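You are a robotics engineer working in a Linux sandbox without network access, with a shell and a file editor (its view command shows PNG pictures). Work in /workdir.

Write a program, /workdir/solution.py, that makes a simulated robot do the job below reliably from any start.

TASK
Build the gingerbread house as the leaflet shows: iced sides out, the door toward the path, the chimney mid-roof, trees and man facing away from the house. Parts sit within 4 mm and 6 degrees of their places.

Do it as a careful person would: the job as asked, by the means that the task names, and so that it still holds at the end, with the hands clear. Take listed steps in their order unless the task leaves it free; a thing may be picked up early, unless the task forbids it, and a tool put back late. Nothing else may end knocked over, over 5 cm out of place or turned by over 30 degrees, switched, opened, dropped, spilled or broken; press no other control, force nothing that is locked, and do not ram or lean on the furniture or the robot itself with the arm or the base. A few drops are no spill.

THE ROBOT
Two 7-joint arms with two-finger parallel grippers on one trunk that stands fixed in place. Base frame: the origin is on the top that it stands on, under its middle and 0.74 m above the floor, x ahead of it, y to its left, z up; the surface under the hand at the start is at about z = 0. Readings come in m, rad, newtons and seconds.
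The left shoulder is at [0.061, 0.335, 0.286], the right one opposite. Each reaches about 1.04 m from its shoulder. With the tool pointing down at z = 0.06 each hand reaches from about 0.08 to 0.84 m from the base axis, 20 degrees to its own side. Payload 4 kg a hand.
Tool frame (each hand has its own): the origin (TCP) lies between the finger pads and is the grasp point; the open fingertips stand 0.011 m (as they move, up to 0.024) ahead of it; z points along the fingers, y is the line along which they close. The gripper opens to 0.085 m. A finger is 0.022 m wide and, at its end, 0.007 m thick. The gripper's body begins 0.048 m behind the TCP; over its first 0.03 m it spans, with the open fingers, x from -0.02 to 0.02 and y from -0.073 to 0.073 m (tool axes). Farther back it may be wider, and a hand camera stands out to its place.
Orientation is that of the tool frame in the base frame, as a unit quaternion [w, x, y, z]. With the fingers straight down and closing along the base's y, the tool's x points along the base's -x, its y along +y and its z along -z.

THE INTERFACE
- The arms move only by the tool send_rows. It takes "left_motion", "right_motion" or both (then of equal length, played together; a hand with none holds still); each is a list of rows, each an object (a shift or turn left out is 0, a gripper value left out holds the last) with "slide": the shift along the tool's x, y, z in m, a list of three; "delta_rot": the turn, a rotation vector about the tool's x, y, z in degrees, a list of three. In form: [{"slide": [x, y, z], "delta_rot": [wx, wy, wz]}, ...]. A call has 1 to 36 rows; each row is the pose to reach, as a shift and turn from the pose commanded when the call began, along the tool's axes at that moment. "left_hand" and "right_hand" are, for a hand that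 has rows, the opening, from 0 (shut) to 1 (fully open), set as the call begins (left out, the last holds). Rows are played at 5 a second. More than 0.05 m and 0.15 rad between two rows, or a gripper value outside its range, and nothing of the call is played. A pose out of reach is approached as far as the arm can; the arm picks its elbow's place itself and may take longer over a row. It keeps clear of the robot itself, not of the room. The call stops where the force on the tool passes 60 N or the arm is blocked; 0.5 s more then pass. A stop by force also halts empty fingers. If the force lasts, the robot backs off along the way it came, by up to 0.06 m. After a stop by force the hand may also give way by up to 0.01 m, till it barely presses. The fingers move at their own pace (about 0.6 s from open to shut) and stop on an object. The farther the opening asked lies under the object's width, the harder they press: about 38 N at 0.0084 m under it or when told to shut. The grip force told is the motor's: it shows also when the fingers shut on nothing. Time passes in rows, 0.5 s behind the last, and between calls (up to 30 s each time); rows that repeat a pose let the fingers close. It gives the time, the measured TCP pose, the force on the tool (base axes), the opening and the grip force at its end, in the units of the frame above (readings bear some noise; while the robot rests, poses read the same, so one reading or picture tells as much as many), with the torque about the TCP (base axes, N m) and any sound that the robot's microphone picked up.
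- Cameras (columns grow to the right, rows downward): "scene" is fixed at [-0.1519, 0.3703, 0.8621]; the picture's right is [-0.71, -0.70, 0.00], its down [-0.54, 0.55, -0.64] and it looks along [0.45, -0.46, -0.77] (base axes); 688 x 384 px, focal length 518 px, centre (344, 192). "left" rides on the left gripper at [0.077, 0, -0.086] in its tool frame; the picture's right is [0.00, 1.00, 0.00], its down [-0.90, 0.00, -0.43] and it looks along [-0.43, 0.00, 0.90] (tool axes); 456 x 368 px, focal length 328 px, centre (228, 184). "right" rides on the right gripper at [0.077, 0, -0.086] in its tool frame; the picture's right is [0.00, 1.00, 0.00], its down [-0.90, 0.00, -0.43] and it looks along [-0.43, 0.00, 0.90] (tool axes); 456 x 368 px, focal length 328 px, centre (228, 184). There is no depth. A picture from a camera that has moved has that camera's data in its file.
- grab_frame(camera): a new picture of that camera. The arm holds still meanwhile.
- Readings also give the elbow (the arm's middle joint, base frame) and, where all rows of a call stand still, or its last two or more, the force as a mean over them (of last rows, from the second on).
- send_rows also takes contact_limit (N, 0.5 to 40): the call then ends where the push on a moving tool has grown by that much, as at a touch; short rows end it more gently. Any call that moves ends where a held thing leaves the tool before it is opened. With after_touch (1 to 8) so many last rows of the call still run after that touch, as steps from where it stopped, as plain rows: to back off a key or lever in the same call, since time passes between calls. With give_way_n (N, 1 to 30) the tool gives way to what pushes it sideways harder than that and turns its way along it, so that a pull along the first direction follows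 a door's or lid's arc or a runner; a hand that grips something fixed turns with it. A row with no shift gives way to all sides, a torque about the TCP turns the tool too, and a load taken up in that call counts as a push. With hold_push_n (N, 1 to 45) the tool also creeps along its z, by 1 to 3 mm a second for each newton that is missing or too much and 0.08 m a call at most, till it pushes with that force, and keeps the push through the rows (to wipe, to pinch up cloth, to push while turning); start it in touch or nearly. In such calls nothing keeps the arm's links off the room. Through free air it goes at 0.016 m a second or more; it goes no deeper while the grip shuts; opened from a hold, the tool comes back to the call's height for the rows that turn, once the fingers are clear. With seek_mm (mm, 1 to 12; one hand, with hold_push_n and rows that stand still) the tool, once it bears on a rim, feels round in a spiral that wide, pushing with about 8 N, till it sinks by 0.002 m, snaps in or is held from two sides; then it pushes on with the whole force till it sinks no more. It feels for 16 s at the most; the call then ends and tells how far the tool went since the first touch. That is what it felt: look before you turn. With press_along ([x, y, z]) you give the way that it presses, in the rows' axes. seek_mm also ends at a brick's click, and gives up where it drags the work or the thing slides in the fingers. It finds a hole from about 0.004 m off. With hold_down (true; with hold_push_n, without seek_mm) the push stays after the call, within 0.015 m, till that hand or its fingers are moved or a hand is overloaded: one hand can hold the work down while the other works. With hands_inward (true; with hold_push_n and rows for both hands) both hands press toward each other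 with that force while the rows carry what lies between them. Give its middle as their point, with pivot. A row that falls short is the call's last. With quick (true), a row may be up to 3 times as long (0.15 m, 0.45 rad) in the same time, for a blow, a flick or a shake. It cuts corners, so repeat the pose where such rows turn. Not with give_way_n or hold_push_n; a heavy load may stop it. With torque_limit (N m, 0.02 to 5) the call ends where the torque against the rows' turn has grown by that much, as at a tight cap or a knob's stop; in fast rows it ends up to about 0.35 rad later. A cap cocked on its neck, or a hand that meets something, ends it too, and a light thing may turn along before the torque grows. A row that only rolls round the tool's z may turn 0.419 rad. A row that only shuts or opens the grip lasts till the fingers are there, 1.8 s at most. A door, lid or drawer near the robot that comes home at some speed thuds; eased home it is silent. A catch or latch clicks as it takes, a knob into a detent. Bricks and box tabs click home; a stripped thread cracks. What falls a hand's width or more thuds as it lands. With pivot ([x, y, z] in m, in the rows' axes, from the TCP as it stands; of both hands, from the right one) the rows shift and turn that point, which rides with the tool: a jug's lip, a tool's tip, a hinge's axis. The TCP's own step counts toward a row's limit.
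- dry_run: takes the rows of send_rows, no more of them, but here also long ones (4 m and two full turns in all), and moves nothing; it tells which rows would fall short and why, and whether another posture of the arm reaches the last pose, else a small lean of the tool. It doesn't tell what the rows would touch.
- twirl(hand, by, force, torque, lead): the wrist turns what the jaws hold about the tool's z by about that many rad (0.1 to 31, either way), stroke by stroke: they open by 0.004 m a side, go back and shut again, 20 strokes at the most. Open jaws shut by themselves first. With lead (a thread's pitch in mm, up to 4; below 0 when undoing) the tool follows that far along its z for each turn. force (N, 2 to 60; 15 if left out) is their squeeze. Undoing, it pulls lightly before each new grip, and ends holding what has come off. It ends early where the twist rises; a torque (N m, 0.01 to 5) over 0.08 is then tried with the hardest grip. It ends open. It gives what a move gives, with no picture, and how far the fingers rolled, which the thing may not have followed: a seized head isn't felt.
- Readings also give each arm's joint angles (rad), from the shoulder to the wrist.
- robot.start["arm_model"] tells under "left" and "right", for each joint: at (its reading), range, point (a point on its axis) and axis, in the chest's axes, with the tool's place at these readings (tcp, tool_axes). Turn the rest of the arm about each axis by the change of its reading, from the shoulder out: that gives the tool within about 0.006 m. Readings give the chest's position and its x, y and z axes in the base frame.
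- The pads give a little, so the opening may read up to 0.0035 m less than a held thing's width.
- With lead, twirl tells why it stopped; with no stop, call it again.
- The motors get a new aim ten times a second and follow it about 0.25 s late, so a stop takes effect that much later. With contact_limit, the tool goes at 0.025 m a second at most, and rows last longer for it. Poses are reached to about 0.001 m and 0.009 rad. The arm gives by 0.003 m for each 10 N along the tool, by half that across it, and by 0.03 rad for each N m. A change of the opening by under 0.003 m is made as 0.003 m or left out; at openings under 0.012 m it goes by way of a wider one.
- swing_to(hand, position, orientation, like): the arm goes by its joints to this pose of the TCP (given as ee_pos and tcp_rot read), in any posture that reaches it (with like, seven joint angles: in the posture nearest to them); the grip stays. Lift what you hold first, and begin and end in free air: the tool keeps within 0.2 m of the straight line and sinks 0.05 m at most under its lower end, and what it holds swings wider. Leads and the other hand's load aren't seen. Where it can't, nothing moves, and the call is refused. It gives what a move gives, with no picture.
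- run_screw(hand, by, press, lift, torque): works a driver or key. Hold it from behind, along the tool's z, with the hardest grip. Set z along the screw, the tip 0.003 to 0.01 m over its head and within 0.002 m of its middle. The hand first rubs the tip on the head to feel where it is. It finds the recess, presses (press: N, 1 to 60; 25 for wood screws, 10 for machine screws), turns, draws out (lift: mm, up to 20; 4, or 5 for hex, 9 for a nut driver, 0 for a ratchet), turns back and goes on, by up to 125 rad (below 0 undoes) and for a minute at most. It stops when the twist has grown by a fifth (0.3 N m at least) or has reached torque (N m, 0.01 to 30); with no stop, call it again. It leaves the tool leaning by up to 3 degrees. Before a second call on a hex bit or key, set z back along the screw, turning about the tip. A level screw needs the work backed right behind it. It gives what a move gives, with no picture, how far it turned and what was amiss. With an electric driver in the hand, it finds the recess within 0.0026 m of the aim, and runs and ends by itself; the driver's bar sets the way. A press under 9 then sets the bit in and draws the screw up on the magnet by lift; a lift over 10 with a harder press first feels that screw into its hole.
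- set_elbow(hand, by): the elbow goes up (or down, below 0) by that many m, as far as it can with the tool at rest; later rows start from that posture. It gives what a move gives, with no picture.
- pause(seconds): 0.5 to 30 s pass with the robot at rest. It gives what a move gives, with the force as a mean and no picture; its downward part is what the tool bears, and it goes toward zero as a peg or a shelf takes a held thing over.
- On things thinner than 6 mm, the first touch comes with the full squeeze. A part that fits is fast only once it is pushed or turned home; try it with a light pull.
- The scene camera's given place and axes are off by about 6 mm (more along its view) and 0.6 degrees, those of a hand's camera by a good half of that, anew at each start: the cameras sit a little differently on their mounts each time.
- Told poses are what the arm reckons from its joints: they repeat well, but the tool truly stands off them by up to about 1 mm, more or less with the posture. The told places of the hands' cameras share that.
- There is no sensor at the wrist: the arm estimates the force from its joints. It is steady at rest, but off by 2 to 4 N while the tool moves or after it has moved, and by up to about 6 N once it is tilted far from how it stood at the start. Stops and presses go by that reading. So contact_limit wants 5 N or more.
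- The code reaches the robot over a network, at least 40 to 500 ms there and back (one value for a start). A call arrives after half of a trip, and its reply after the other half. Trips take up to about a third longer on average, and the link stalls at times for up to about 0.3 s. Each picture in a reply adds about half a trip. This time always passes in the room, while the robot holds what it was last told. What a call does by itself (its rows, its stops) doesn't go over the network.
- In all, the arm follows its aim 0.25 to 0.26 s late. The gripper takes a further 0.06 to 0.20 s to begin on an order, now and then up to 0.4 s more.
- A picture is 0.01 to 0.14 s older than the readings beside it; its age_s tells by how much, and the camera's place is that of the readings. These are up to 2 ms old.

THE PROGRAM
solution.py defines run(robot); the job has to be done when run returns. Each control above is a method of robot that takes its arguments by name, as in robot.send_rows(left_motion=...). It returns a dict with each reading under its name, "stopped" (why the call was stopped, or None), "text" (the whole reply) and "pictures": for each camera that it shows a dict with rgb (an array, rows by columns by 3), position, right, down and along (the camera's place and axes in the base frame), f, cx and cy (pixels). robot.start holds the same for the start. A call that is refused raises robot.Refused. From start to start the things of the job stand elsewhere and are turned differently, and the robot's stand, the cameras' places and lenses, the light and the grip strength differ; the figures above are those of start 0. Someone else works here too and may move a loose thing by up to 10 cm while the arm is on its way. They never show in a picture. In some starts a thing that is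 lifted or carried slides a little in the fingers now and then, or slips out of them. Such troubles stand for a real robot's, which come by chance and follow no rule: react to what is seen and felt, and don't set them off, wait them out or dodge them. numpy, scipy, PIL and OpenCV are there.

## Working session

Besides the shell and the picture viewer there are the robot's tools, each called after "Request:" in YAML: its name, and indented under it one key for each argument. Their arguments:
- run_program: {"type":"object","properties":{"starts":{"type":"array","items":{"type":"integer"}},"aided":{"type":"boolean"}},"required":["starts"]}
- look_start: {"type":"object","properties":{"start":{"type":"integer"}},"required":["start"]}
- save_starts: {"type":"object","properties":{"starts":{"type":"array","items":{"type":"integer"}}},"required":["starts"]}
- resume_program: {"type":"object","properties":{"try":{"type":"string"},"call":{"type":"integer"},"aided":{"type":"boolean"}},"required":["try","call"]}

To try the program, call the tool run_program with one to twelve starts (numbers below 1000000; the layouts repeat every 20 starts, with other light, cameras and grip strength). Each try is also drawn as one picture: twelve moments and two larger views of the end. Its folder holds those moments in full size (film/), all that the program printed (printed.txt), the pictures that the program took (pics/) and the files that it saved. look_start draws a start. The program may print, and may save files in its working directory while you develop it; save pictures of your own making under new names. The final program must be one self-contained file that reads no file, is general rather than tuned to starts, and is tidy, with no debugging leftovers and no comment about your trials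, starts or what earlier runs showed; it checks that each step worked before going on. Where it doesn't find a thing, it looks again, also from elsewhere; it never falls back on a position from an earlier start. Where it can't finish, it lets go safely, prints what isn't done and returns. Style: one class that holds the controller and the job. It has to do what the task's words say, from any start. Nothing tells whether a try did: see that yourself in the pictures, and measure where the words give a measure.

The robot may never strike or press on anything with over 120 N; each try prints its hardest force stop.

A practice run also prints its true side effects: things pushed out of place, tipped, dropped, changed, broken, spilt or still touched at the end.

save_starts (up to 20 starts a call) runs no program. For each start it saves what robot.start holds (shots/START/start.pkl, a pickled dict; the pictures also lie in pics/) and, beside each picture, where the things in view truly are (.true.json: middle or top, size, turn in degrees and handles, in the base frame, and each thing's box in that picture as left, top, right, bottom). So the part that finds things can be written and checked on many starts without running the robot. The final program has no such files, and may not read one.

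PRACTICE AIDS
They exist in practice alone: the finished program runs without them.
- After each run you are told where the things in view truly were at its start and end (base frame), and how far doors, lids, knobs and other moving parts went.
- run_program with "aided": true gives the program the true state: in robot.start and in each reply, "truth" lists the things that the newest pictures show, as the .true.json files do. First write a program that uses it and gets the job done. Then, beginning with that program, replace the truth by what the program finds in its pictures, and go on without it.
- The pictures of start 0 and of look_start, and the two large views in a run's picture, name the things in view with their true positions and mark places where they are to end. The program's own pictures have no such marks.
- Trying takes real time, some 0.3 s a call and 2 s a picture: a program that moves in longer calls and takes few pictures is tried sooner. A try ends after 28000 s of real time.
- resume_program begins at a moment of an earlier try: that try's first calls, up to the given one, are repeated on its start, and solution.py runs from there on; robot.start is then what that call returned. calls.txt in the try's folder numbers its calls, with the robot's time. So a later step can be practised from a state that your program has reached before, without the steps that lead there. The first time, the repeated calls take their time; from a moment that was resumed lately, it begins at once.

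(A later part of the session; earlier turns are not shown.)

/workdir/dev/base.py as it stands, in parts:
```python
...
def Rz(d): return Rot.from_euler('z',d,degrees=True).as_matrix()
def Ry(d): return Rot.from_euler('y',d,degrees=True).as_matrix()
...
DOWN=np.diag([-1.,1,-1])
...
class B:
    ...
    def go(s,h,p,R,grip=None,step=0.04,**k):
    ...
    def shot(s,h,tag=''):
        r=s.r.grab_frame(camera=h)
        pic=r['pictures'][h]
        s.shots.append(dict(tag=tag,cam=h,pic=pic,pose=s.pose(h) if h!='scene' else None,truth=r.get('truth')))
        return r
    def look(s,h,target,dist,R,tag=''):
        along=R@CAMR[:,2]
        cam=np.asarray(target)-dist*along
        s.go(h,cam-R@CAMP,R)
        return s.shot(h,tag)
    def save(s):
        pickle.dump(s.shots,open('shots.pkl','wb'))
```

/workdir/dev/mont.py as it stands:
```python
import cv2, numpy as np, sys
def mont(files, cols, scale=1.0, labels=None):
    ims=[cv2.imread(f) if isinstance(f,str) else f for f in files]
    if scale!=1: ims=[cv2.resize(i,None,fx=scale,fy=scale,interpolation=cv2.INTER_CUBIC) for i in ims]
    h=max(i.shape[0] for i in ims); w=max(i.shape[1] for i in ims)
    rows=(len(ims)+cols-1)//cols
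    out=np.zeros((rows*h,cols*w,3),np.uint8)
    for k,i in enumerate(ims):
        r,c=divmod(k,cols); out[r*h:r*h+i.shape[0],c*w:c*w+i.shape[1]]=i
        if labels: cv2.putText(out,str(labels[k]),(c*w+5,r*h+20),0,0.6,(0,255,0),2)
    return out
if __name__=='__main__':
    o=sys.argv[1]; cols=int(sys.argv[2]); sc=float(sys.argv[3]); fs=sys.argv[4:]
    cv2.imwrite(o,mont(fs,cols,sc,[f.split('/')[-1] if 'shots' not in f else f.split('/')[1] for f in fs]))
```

View /workdir/view/a.png

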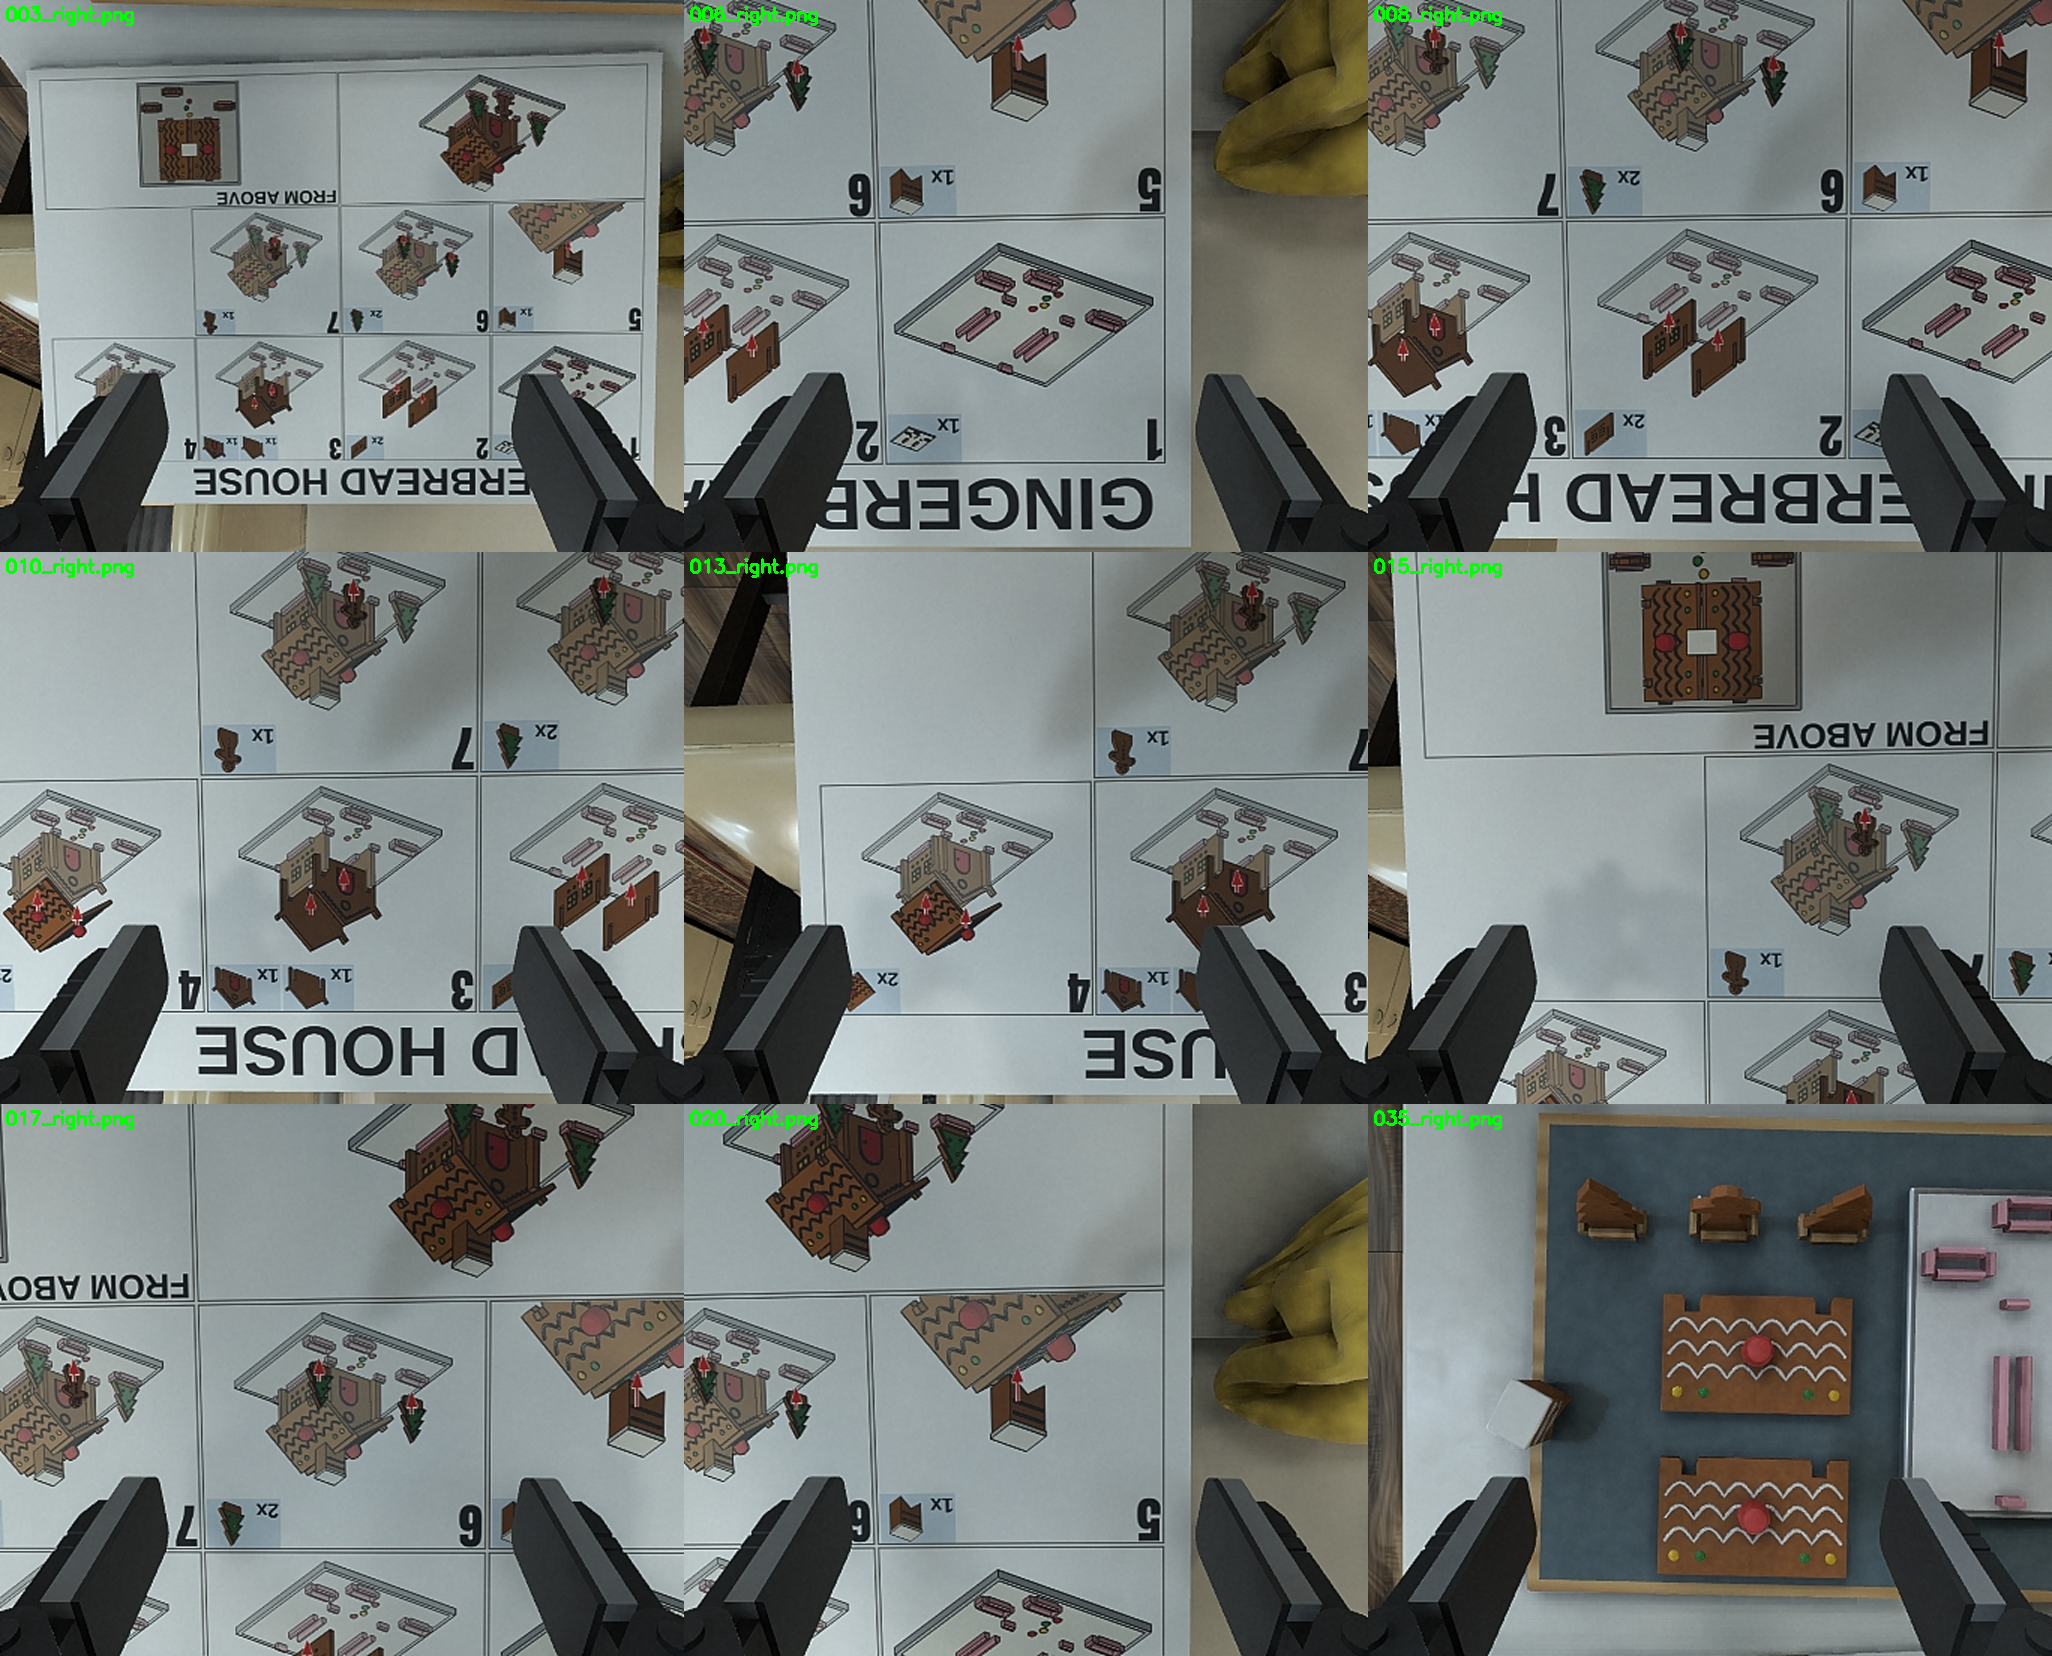

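```bash
cd /workdir && python3 dev/mont.py view/a.png 3 1.5 $(ls runs/003_start0/pics/*left.png | sed -n 2,10p); python3 - <<'E'
import cv2,numpy as np
from dev.mont import mont
P='runs/003_start0/pics/'
def c(n,x0,y0,x1,y1): 
    i=cv2.imread(P+n)[y0:y1,x0:x1]; return cv2.resize(cv2.rotate(i,cv2.ROTATE_180),None,fx=4,fy=4,interpolation=cv2.INTER_CUBIC)
cv2.imwrite('view/b.png',mont([c('008_right.png',140,140,310,280),c('010_right.png',140,145,310,285),c('013_right.png',90,145,260,285),c('015_right.png',140,0,310,140),c('017_right.png',240,0,410,140),c('010_right.png',140,0,310,140)],3))
E
```

```text
(no output)
```

View /workdir/view/a.png

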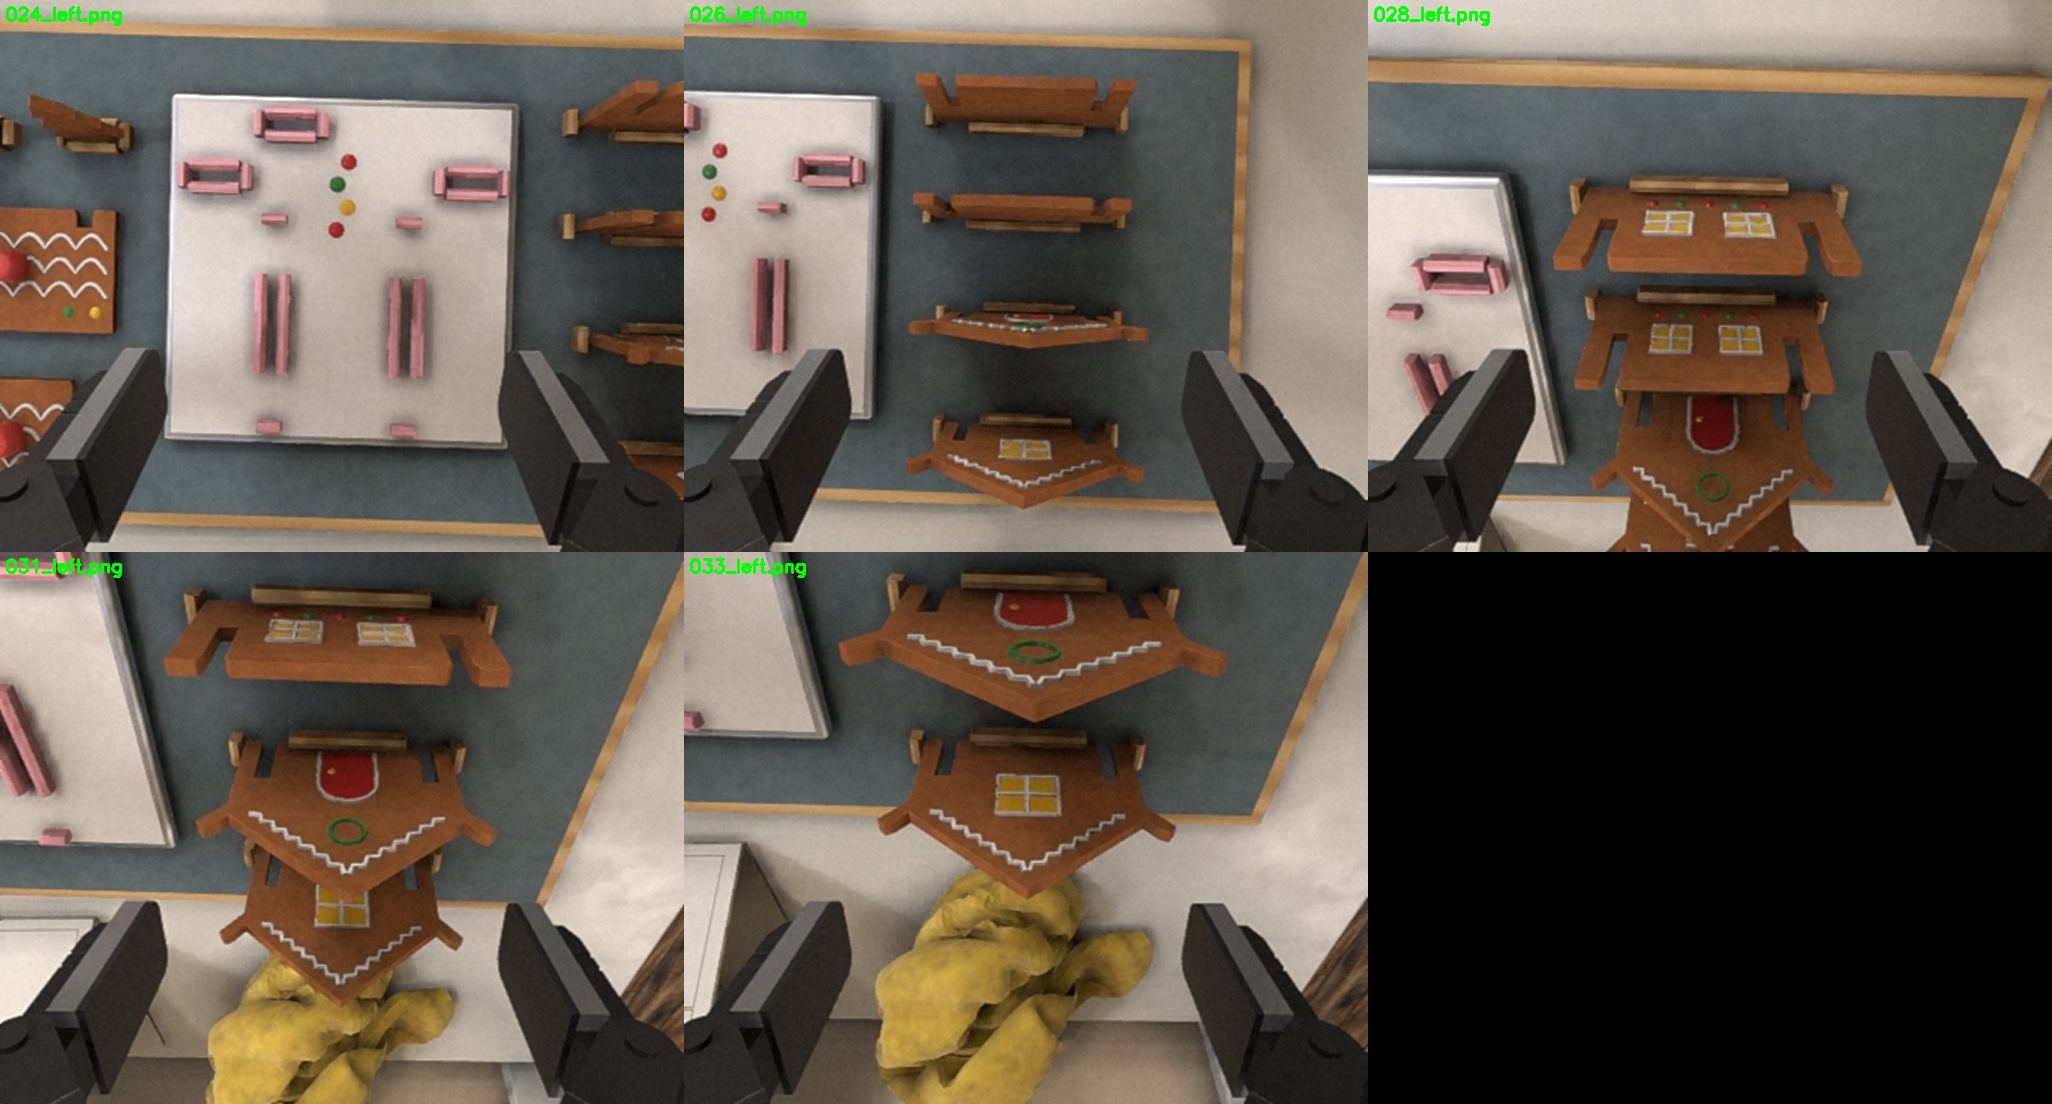

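View /workdir/view/b.png

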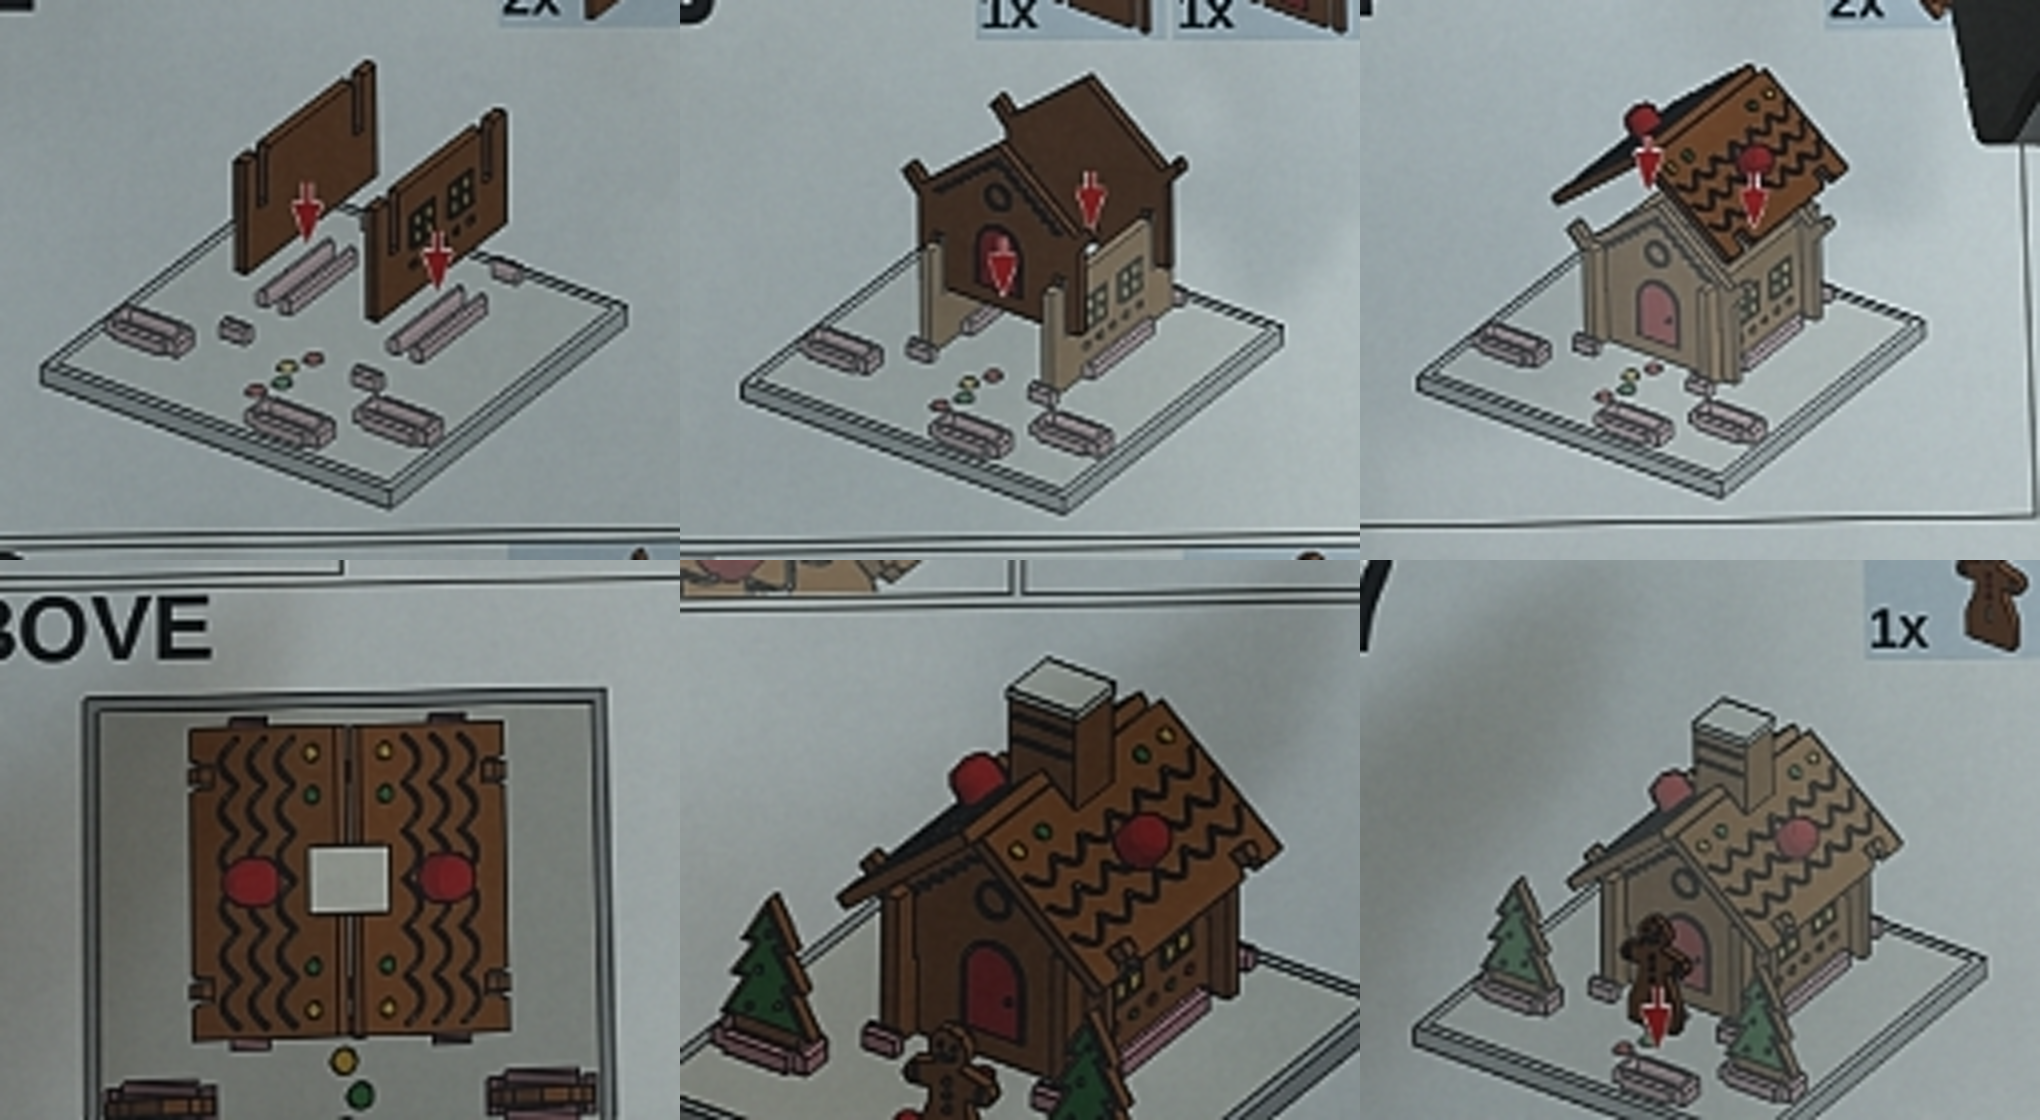

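```bash
cd /workdir && python3 - <<'E'
import json,numpy as np,pickle
for s in range(20):
    seen={}
    for c in ['scene','left','right']:
        for t in json.load(open(f'shots/{s}/pics/000_{c}.true.json'))['things']:
            seen[(t['name'].replace('gingerbread ',''),tuple(t['centre']))]=t
    pb=[t for (n,_),t in seen.items() if n=='parts board'][0]
    a=np.radians(pb['yaw']+90); R=np.array([[np.cos(a),np.sin(a)],[-np.sin(a),np.cos(a)]])
    out=f"{s:2d}|"
    for (n,_),t in seen.items():
        if n in('wall','door gable','window gable','tree','man'):
            p=R@(np.array(t['centre'][:2])-pb['centre'][:2])*1000
            out+=f" {n[:3]} {p[0]:.0f},{p[1]:.0f} {t['yaw']-pb['yaw']:.0f}|"
    print(out)
E
cat > dev/ex2.py <<'E'
def run(robot):
    b=B(robot)
    b.go('right',[0.36,-0.33,0.3],DOWN)
    h='left'
    c=np.array([0.309,0.02,0.02])
    def V(yaw,tilt): return Rz(yaw)@Ry(tilt)@DOWN
    def turn(h,y0,y1,p):
        for y in np.linspace(y0,y1,int(abs(y1-y0)//100)+2)[1:]: b.go(h,p,V(y,0))
    for yaw in (0,-90,-180,-270):
        b.look(h,c,0.25,V(yaw,15),'cake')
        if yaw in(0,-90,-180):
            b.look(h,c+[-0.055,0,0],0.17,V(yaw,0),'cake')
            b.look(h,c+[0.04,0,0],0.17,V(yaw,0),'cake')
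    b.go(h,[0.31,0.02,0.2],V(-180,0))
    b.look(h,c+[-0.02,0,0],0.19,V(-180,-25),'cake')
    b.look(h,c+[-0.02,0,0],0.19,V(-90,-25),'cake')
    b.go(h,[0.31,0.2,0.22],V(-180,0))
    b.look(h,[0.42,0.212,0.06],0.2,V(-180,-20),'gable back')
    b.look(h,[0.29,0.212,0.06],0.22,V(-180,0),'wall back')
    b.look(h,[0.26,0.212,0.06],0.2,V(-90,0),'wall side')
    b.look(h,[0.385,0.212,0.09],0.2,V(-90,0),'gable side')
    b.go(h,[0.33,0.25,0.25],V(0,0))
    b.look(h,[0.3,0.212,0.05],0.2,V(0,0),'wall front')
    for g in (0.6,0.3,0.15,0.07,0.0):
        b.go(h,[0.35,0.05,0.2],V(0,0),grip=g); robot.pause(seconds=0.6); b.last=robot.pause(seconds=0.5); b.shot(h,'finger %.4f'%b.last[h+'_gripper_width'])
    b.go(h,[0.33,0.3,0.3],V(0,0),grip=1)
    h='right'
    b.go(h,[0.33,-0.2,0.25],V(-45,0))
    for yaw in (-90,-180,-270):
        b.look(h,[0.309,-0.17,0.02],0.19,V(yaw,0),'roof')
        b.look(h,[0.343,-0.302,0.03],0.19,V(yaw,-20 if yaw>-200 else 0),'chim')
    b.go(h,[0.33,-0.2,0.25],V(-180,0))
    b.look(h,[0.23,-0.19,0.04],0.2,V(-180,-30),'trees')
    b.look(h,[0.23,-0.19,0.04],0.2,V(-180,0),'trees')
    b.look(h,[0.23,-0.19,0.04],0.2,V(-90,0),'trees')
    b.look(h,[0.23,-0.19,0.04],0.2,V(-45,0),'trees')
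    b.look(h,[0.309,-0.17,0.02],0.19,V(-45,15),'roof')
    b.save()
E
cat dev/base.py dev/ex2.py > solution.py
```

```text
 0| wal -93,190 0| wal -33,189 0| doo 32,195 0| win 102,194 0| tre -80,-145 0| man -80,-212 0| tre -81,-279 0|
 1| wal -94,190 0| wal -34,189 0| doo 31,194 0| win 101,194 0| tre -81,-144 0| man -81,-212 0| tre -81,-280 0|
 2| wal -96,189 0| wal -36,189 0| doo 29,196 0| win 99,196 0| tre -78,-145 0| man -78,-212 0| tre -78,-280 0|
 3| wal -93,190 0| wal -33,189 0| doo 32,195 0| win 102,194 0| tre -80,-144 0| man -81,-211 0| tre -82,-279 0|
 4| wal -94,191 0| wal -34,191 0| doo 31,195 0| win 101,195 0| tre -80,-145 0| man -80,-212 0| tre -80,-280 0|
 5| wal -94,190 0| wal -34,190 0| doo 31,196 0| win 101,195 0| tre -80,-144 0| man -80,-211 0| tre -80,-279 0|
 6| wal -94,190 0| wal -34,190 0| doo 31,195 0| win 101,194 0| tre -81,-145 0| man -81,-212 0|
 7| wal -96,189 0| wal -36,189 0| doo 29,195 0| win 99,195 0| tre -79,-146 0| man -78,-213 0| tre -78,-281 0|
 8| wal -95,190 0| wal -35,190 0| doo 30,195 0| win 100,195 0| tre -80,-145 0| man -80,-212 0| tre -80,-280 0|
 9| wal -94,191 0| wal -34,190 0| doo 31,194 0| win 101,193 0| tre -82,-145 0| man -82,-212 0| tre -83,-280 0|
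10| wal -94,190 0| wal -34,190 0| doo 31,195 0| win 101,194 0| tre -81,-145 0| man -81,-212 0| tre -81,-280 0|
11| wal -95,191 0| wal -35,191 0| doo 30,195 0| win 100,195 0| tre -81,-145 0| man -80,-212 0| tre -80,-280 0|
12| wal -94,191 0| wal -34,191 0| doo 31,195 0| win 101,195 0| man -81,-212 0| tre -81,-280 0|
13| wal -94,190 0| wal -34,190 0| doo 31,195 0| win 101,195 0| tre -80,-144 0| man -80,-211 0| tre -81,-279 0|
14| wal -95,190 0| wal -36,190 0| doo 30,195 0| win 100,195 0| tre -81,-145 0| man -80,-211 0| tre -79,-280 0|
15| wal -96,189 0| wal -36,190 0| doo 29,196 0| win 99,197 0| tre -78,-145 0| man -78,-212 0| tre -77,-280 0|
16| wal -94,190 0| wal -34,190 0| doo 31,195 0| win 101,195 0| man -81,-212 0| tre -80,-280 0|
17| wal -97,190 0| wal -37,190 0| doo 28,196 0| win 98,196 0| tre -80,-145 0| man -79,-212 0| tre -79,-280 0|
18| wal -95,190 0| wal -35,190 0| doo 30,194 0| win 100,195 0| tre -80,-145 0| man -80,-212 0| tre -80,-280 0|
19| wal -95,190 0| wal -35,190 0| doo 29,195 0| win 99,195 0| tre -80,-146 0| man -79,-213 0| tre -79,-281 0|
```

Request:
run_program:
  starts: [0]

```text
start 0: the program ran to its end; ended at 94 s after 83 calls; force stops 0; side effects: none; picture: runs/004_start0/film.png
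truly, at the start (base frame, m): cake board middle [0.309, 0.02, 0.022], turned -91.0 degrees; gingerbread wall middle [0.224, 0.212, 0.044], turned -91.0 degrees; gingerbread wall middle [0.284, 0.21, 0.044], turned -91.0 degrees; gingerbread door gable middle [0.349, 0.214, 0.062], turned -91.0 degrees; gingerbread window gable middle [0.419, 0.212, 0.062], turned -91.0 degrees; gingerbread roof middle [0.309, -0.17, 0.023], turned -91.0 degrees; gingerbread roof middle [0.409, -0.173, 0.023], turned -91.0 degrees; gingerbread chimney middle [0.343, -0.302, 0.033], turned -28.0 degrees; gingerbread tree middle [0.231, -0.124, 0.045], turned -91.0 degrees; gingerbread man middle [0.23, -0.191, 0.042], turned -91.0 degrees; gingerbread tree middle [0.228, -0.258, 0.045], turned -91.0 degrees; leaflet middle [0.598, -0.169, 0.133], turned -88.0 degrees; yellow t-shirt middle [0.624, 0.186, 0.035], its own corners (two of the hem, then the upper outer ends) [[0.648, 0.126, 0.001], [0.601, 0.177, 0.001], [0.635, 0.292, 0.001], [0.663, 0.21, 0.001]], the middle of its top edge [0.645, 0.202, 0.077], 17% lying open; parts board middle [0.314, 0.02, 0.011], turned -91.0 degrees
truly, at the end (base frame, m): cake board middle [0.309, 0.02, 0.022], turned -91.0 degrees; gingerbread wall middle [0.224, 0.212, 0.044], turned -91.0 degrees; gingerbread wall middle [0.284, 0.21, 0.044], turned -91.0 degrees; gingerbread door gable middle [0.349, 0.214, 0.062], turned -91.0 degrees; gingerbread window gable middle [0.419, 0.212, 0.062], turned -91.0 degrees; gingerbread roof middle [0.309, -0.17, 0.023], turned -91.0 degrees; gingerbread roof middle [0.409, -0.173, 0.023], turned -91.0 degrees; gingerbread chimney middle [0.343, -0.302, 0.033], turned -28.0 degrees; gingerbread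 tree middle [0.231, -0.124, 0.045], turned -91.0 degrees; gingerbread man middle [0.23, -0.191, 0.042], turned -91.0 degrees; gingerbread tree middle [0.228, -0.258, 0.045], turned -91.0 degrees; parts board middle [0.314, 0.02, 0.011], turned -91.0 degrees; leaflet middle [0.598, -0.169, 0.133], turned -88.0 degrees; yellow t-shirt middle [0.624, 0.186, 0.035], its own corners (two of the hem, then the upper outer ends) [[0.648, 0.126, 0.001], [0.601, 0.177, 0.001], [0.635, 0.292, 0.001], [0.663, 0.21, 0.001]], the middle of its top edge [0.645, 0.202, 0.077], 17% lying open
[0.35 0.05 0.2 ] err [ 0.5 -0.3 -0.2] 0.28 None F [0.2, 0.1, 0.2] w 0.0123 q [-0.052, 0.887, -1.527, 1.784, 0.904, 1.407, 1.482] []
go left [0.35 0.05 0.2 ] err [-0.2  0.6 -0.2] 0.28 None F [0.4, 0.2, -0.2] w 0.0068 q [-0.054, 0.887, -1.529, 1.785, 0.904, 1.405, 1.48] []
go left [0.35 0.05 0.2 ] err [ 0.3 -0.4  0.5] 0.54 None F [0.9, 0.0, -0.4] w 0.0 q [-0.059, 0.892, -1.534, 1.782, 0.902, 1.407, 1.494] []
go left [0.33 0.3  0.3 ] err [-0.3 -1.3 -0.6] 0.36 None F [0.6, -0.7, -0.4] w 0.0847 q [-0.911, 0.902, -2.131, 1.93, 0.747, 1.742, 1.845] []
go right [ 0.33 -0.2   0.25] err [-1.  -0.2  0.2] 0.49 None F [-1.1, -2.3, 0.1] w 0.0851 q [-0.635, 0.209, -1.246, 1.976, 0.223, 1.115, 1.655] []
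go right [ 0.309  -0.1652  0.1055] err [ 0.7  0.6 -0.1] 0.53 None F [-0.3, 0.6, 1.5] w 0.0851 q [0.03, 0.431, -0.705, 2.248, 0.482, 0.613, 0.471] []
go right [ 0.343  -0.2683  0.1087] err [1.4 0.3 0.6] 0.58 None F [-1.3, 0.3, 0.5] w 0.0851 q [0.131, 0.471, -0.522, 2.185, 0.682, 0.88, 0.414] []
go right [ 0.3138 -0.17    0.1055] err [-1.1 -0.2 -0.6] 0.68 None F [-0.5, -1.0, -0.1] w 0.0851 q [0.353, 0.353, -0.267, 2.253, 0.183, 0.562, -0.766] []
go right [ 0.3767 -0.302   0.1087] err [ 0.9 -0.6 -0.7] 0.62 None F [-0.3, 0.4, -0.3] w 0.0851 q [-0.147, 0.588, -0.29, 1.881, 0.126, 1.044, -0.202] []
go right [ 0.309  -0.1748  0.1055] err [ 0.4  0.2 -0.5] 0.41 None F [-1.3, -0.1, 0.0] w 0.0851 q [0.668, 0.323, 0.138, 2.283, -0.075, 0.543, -2.039] []
go right [ 0.343  -0.3068  0.1155] err [-0.7 -0.8 -0.4] 0.2 None F [-0.5, 1.4, -0.3] w 0.0851 q [0.239, 0.276, 0.195, 2.307, -0.094, 0.565, -1.543] []
go right [ 0.33 -0.2   0.25] err [-0.7  1.4  0.6] 0.26 None F [-1.2, -0.5, -1.2] w 0.0851 q [0.344, 0.052, -0.112, 2.002, 0.009, 1.086, -0.456] []
go right [ 0.2851 -0.19    0.1173] err [-0.2 -0.  -0.6] 0.23 None F [1.0, -0.8, 0.0] w 0.0851 q [0.246, 0.572, -0.145, 1.96, -0.126, 1.108, -0.305] []
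go right [ 0.2391 -0.19    0.1345] err [ 0.9 -0.2  0.9] 0.54 None F [-0.2, -1.0, 0.1] w 0.0851 q [0.517, 0.122, -0.159, 2.419, 0.044, 0.6, -0.716] []
go right [ 0.23   -0.1809  0.1345] err [-0.7  0.3 -0.8] 0.7 None F [-0.6, -0.4, 0.3] w 0.0851 q [0.321, 0.141, -0.424, 2.417, 0.087, 0.597, 0.766] []
go right [ 0.2236 -0.1836  0.1345] err [ 0.3 -0.3  0.1] 0.14 None F [-0.4, 0.8, -0.2] w 0.0851 q [0.208, 0.138, -0.562, 2.431, 0.131, 0.597, 1.484] []
go right [ 0.3214 -0.1824  0.1038] err [-0.7  0.4 -0. ] 0.43 None F [0.8, -1.0, 0.2] w 0.0851 q [-0.182, 0.489, -0.611, 2.176, 0.059, 0.653, 1.916] []
```

```bash
cd /workdir && cut -c1-170 runs/004_start0/printed.txt | head -26; python3 - <<'E'
import pickle,cv2
from dev.mont import mont
S=pickle.load(open('runs/004_start0/shots.pkl','rb'))
ims=[s['pic']['rgb'][...,::-1].copy() for s in S]; L=[f"{i} {s['tag']}" for i,s in enumerate(S)]
cv2.imwrite('view/a.png',mont(ims[:12],4,1.1,L[:12]))
cv2.imwrite('view/b.png',mont(ims[12:22],4,1.1,L[12:22]))
cv2.imwrite('view/c.png',mont(ims[22:],4,1.1,L[22:]))
E
```

```text
go right [ 0.36 -0.33  0.3 ] err [-0.8  0.4 -0.2] 0.38 None F [0.6, 1.5, -0.4] w 0.0851 q [-1.288, 0.401, -1.693, 1.862, 0.41, 1.344, 2.63] []
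go left [0.3156 0.02   0.1628] err [ 0.7  0.  -0. ] 0.26 None F [0.5, -0.6, -0.3] w 0.0851 q [0.424, 0.572, -0.485, 1.691, 0.068, 1.11, 2.241] []
go left [0.2578 0.02   0.0874] err [ 0.7  0.8 -0.1] 0.26 None F [-0.8, -0.3, -0.7] w 0.0851 q [0.759, 0.508, -0.323, 2.068, 0.276, 0.606, 1.868] []
go left [0.3528 0.02   0.0874] err [-1.  -1.4  0.2] 0.32 None F [0.1, 0.2, -0.7] w 0.0851 q [0.579, 0.602, -0.342, 1.876, 0.298, 0.71, 2.053] []
go left [0.309  0.0134 0.1628] err [0.7 0.2 0.5] 0.45 None F [0.3, 0.3, -0.8] w 0.0851 q [0.387, 0.806, -1.08, 1.644, 0.737, 1.426, 3.067] []
go left [0.254  0.0162 0.0874] err [-0.7 -0.5 -0. ] 0.36 None F [0.3, -0.3, 0.6] w 0.0851 q [0.286, 0.829, -1.147, 2.044, 0.969, 0.96, 2.745] []
go left [0.349  0.0162 0.0874] err [ 0.9  1.  -0.1] 0.26 None F [-0.1, 0.4, -0.6] w 0.0851 q [0.143, 0.916, -1.14, 1.861, 0.974, 1.054, 3.019] []
go left [0.3024 0.02   0.1628] err [ 30.1  -1.9 -51.8] 61.82 None F [-0.6, -0.5, -1.1] w 0.0851 q [0.246, 1.571, -1.991, 1.897, 1.475, 2.047, 3.061] []
go left [0.2502 0.02   0.0874] err [80.1 -1.4 23.9] 60.94 None F [-0.6, -0.6, -1.0] w 0.0851 q [0.25, 1.567, -1.99, 1.904, 1.471, 2.046, 3.06] []
go left [0.3452 0.02   0.0874] err [-14.8  -1.4  23.8] 60.94 None F [-0.6, -0.6, -1.0] w 0.0851 q [0.248, 1.567, -1.99, 1.904, 1.471, 2.047, 3.06] []
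go left [0.309  0.0266 0.1628] err [ 19.9  -8.2 -51.4] 150.07 None F [-0.4, -0.2, -0.3] w 0.0851 q [0.251, 1.567, -1.99, 1.908, 1.47, 2.046, 3.063] []
go left [0.31 0.02 0.2 ] err [ 18.2  -0.8 -87.9] 60.52 None F [-0.5, -0.7, 0.0] w 0.0851 q [0.25, 1.566, -1.991, 1.909, 1.466, 2.046, 3.06] []
go left [0.3295 0.02   0.0955] err [-2.7 -0.7 17. ] 66.67 None F [0.1, -0.9, 0.2] w 0.0851 q [0.251, 1.564, -1.991, 1.913, 1.464, 2.046, 3.063] []
go left [0.289  0.0605 0.0955] err [ 1.2  0.9 -1.7] 0.26 None F [-0.3, 0.5, -0.8] w 0.0851 q [-0.19, 1.646, -2.007, 2.386, 1.56, 1.569, 2.531] []
go left [0.31 0.2  0.22] err [-14.2 -89.7 -81.5] 59.78 None F [0.5, -0.1, -1.2] w 0.0851 q [-0.042, 1.754, -2.416, 2.244, 1.267, 2.051, 3.065] []
go left [0.4609 0.212  0.1457] err [-165.1 -102.    -7.1] 58.75 None F [0.5, 0.0, -1.0] w 0.0851 q [-0.04, 1.752, -2.414, 2.244, 1.269, 2.051, 3.061] []
go left [0.3077 0.212  0.1726] err [ -12.7 -101.4  -32.8] 59.67 None F [0.5, 0.1, -1.3] w 0.0851 q [-0.038, 1.742, -2.41, 2.248, 1.264, 2.051, 3.053] []
go left [0.26   0.2211 0.1545] err [ 1.   0.6 -0.2] 0.0 None F [-0.4, 0.0, -0.3] w 0.0851 q [-0.328, 1.3, -2.14, 2.361, 0.969, 1.747, 2.545] []
go left [0.385  0.2211 0.1845] err [-0.3 -0.5 -0.8] 0.4 None F [0.0, -0.6, -1.5] w 0.0851 q [-0.442, 1.319, -2.033, 1.993, 1.129, 1.869, 3.035] []
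go left [0.33 0.25 0.25] err [ 0.2 -0.6 -0.1] 0.28 None F [0.6, -0.7, -0.2] w 0.0851 q [-0.759, 0.871, -1.962, 2.025, 0.789, 1.552, 1.738] []
go left [0.2909 0.212  0.1445] err [-1.1  0.3  0.7] 0.28 None F [-0.9, -0.4, -0.5] w 0.0851 q [-0.541, 0.902, -1.721, 2.297, 0.963, 1.239, 1.442] []
go left [0.35 0.05 0.2 ] err [ 0.7 -0.2 -0.1] 0.47 None F [-0.7, 0.3, -0.2] w 0.0513 q [-0.059, 0.892, -1.532, 1.782, 0.902, 1.405, 1.485] []
go left [0.35 0.05 0.2 ] err [-0.1  0.6 -0.2] 0.38 None F [-0.4, 0.3, -0.3] w 0.0253 q [-0.054, 0.888, -1.531, 1.785, 0.906, 1.407, 1.487] []
go left [0.35 0.05 0.2 ] err [ 0.5 -0.3 -0.2] 0.28 None F [0.2, 0.1, 0.2] w 0.0123 q [-0.052, 0.887, -1.527, 1.784, 0.904, 1.407, 1.482] []
go left [0.35 0.05 0.2 ] err [-0.2  0.6 -0.2] 0.28 None F [0.4, 0.2, -0.2] w 0.0068 q [-0.054, 0.887, -1.529, 1.785, 0.904, 1.405, 1.48] []
go left [0.35 0.05 0.2 ] err [ 0.3 -0.4  0.5] 0.54 None F [0.9, 0.0, -0.4] w 0.0 q [-0.059, 0.892, -1.534, 1.782, 0.902, 1.407, 1.494] []
```

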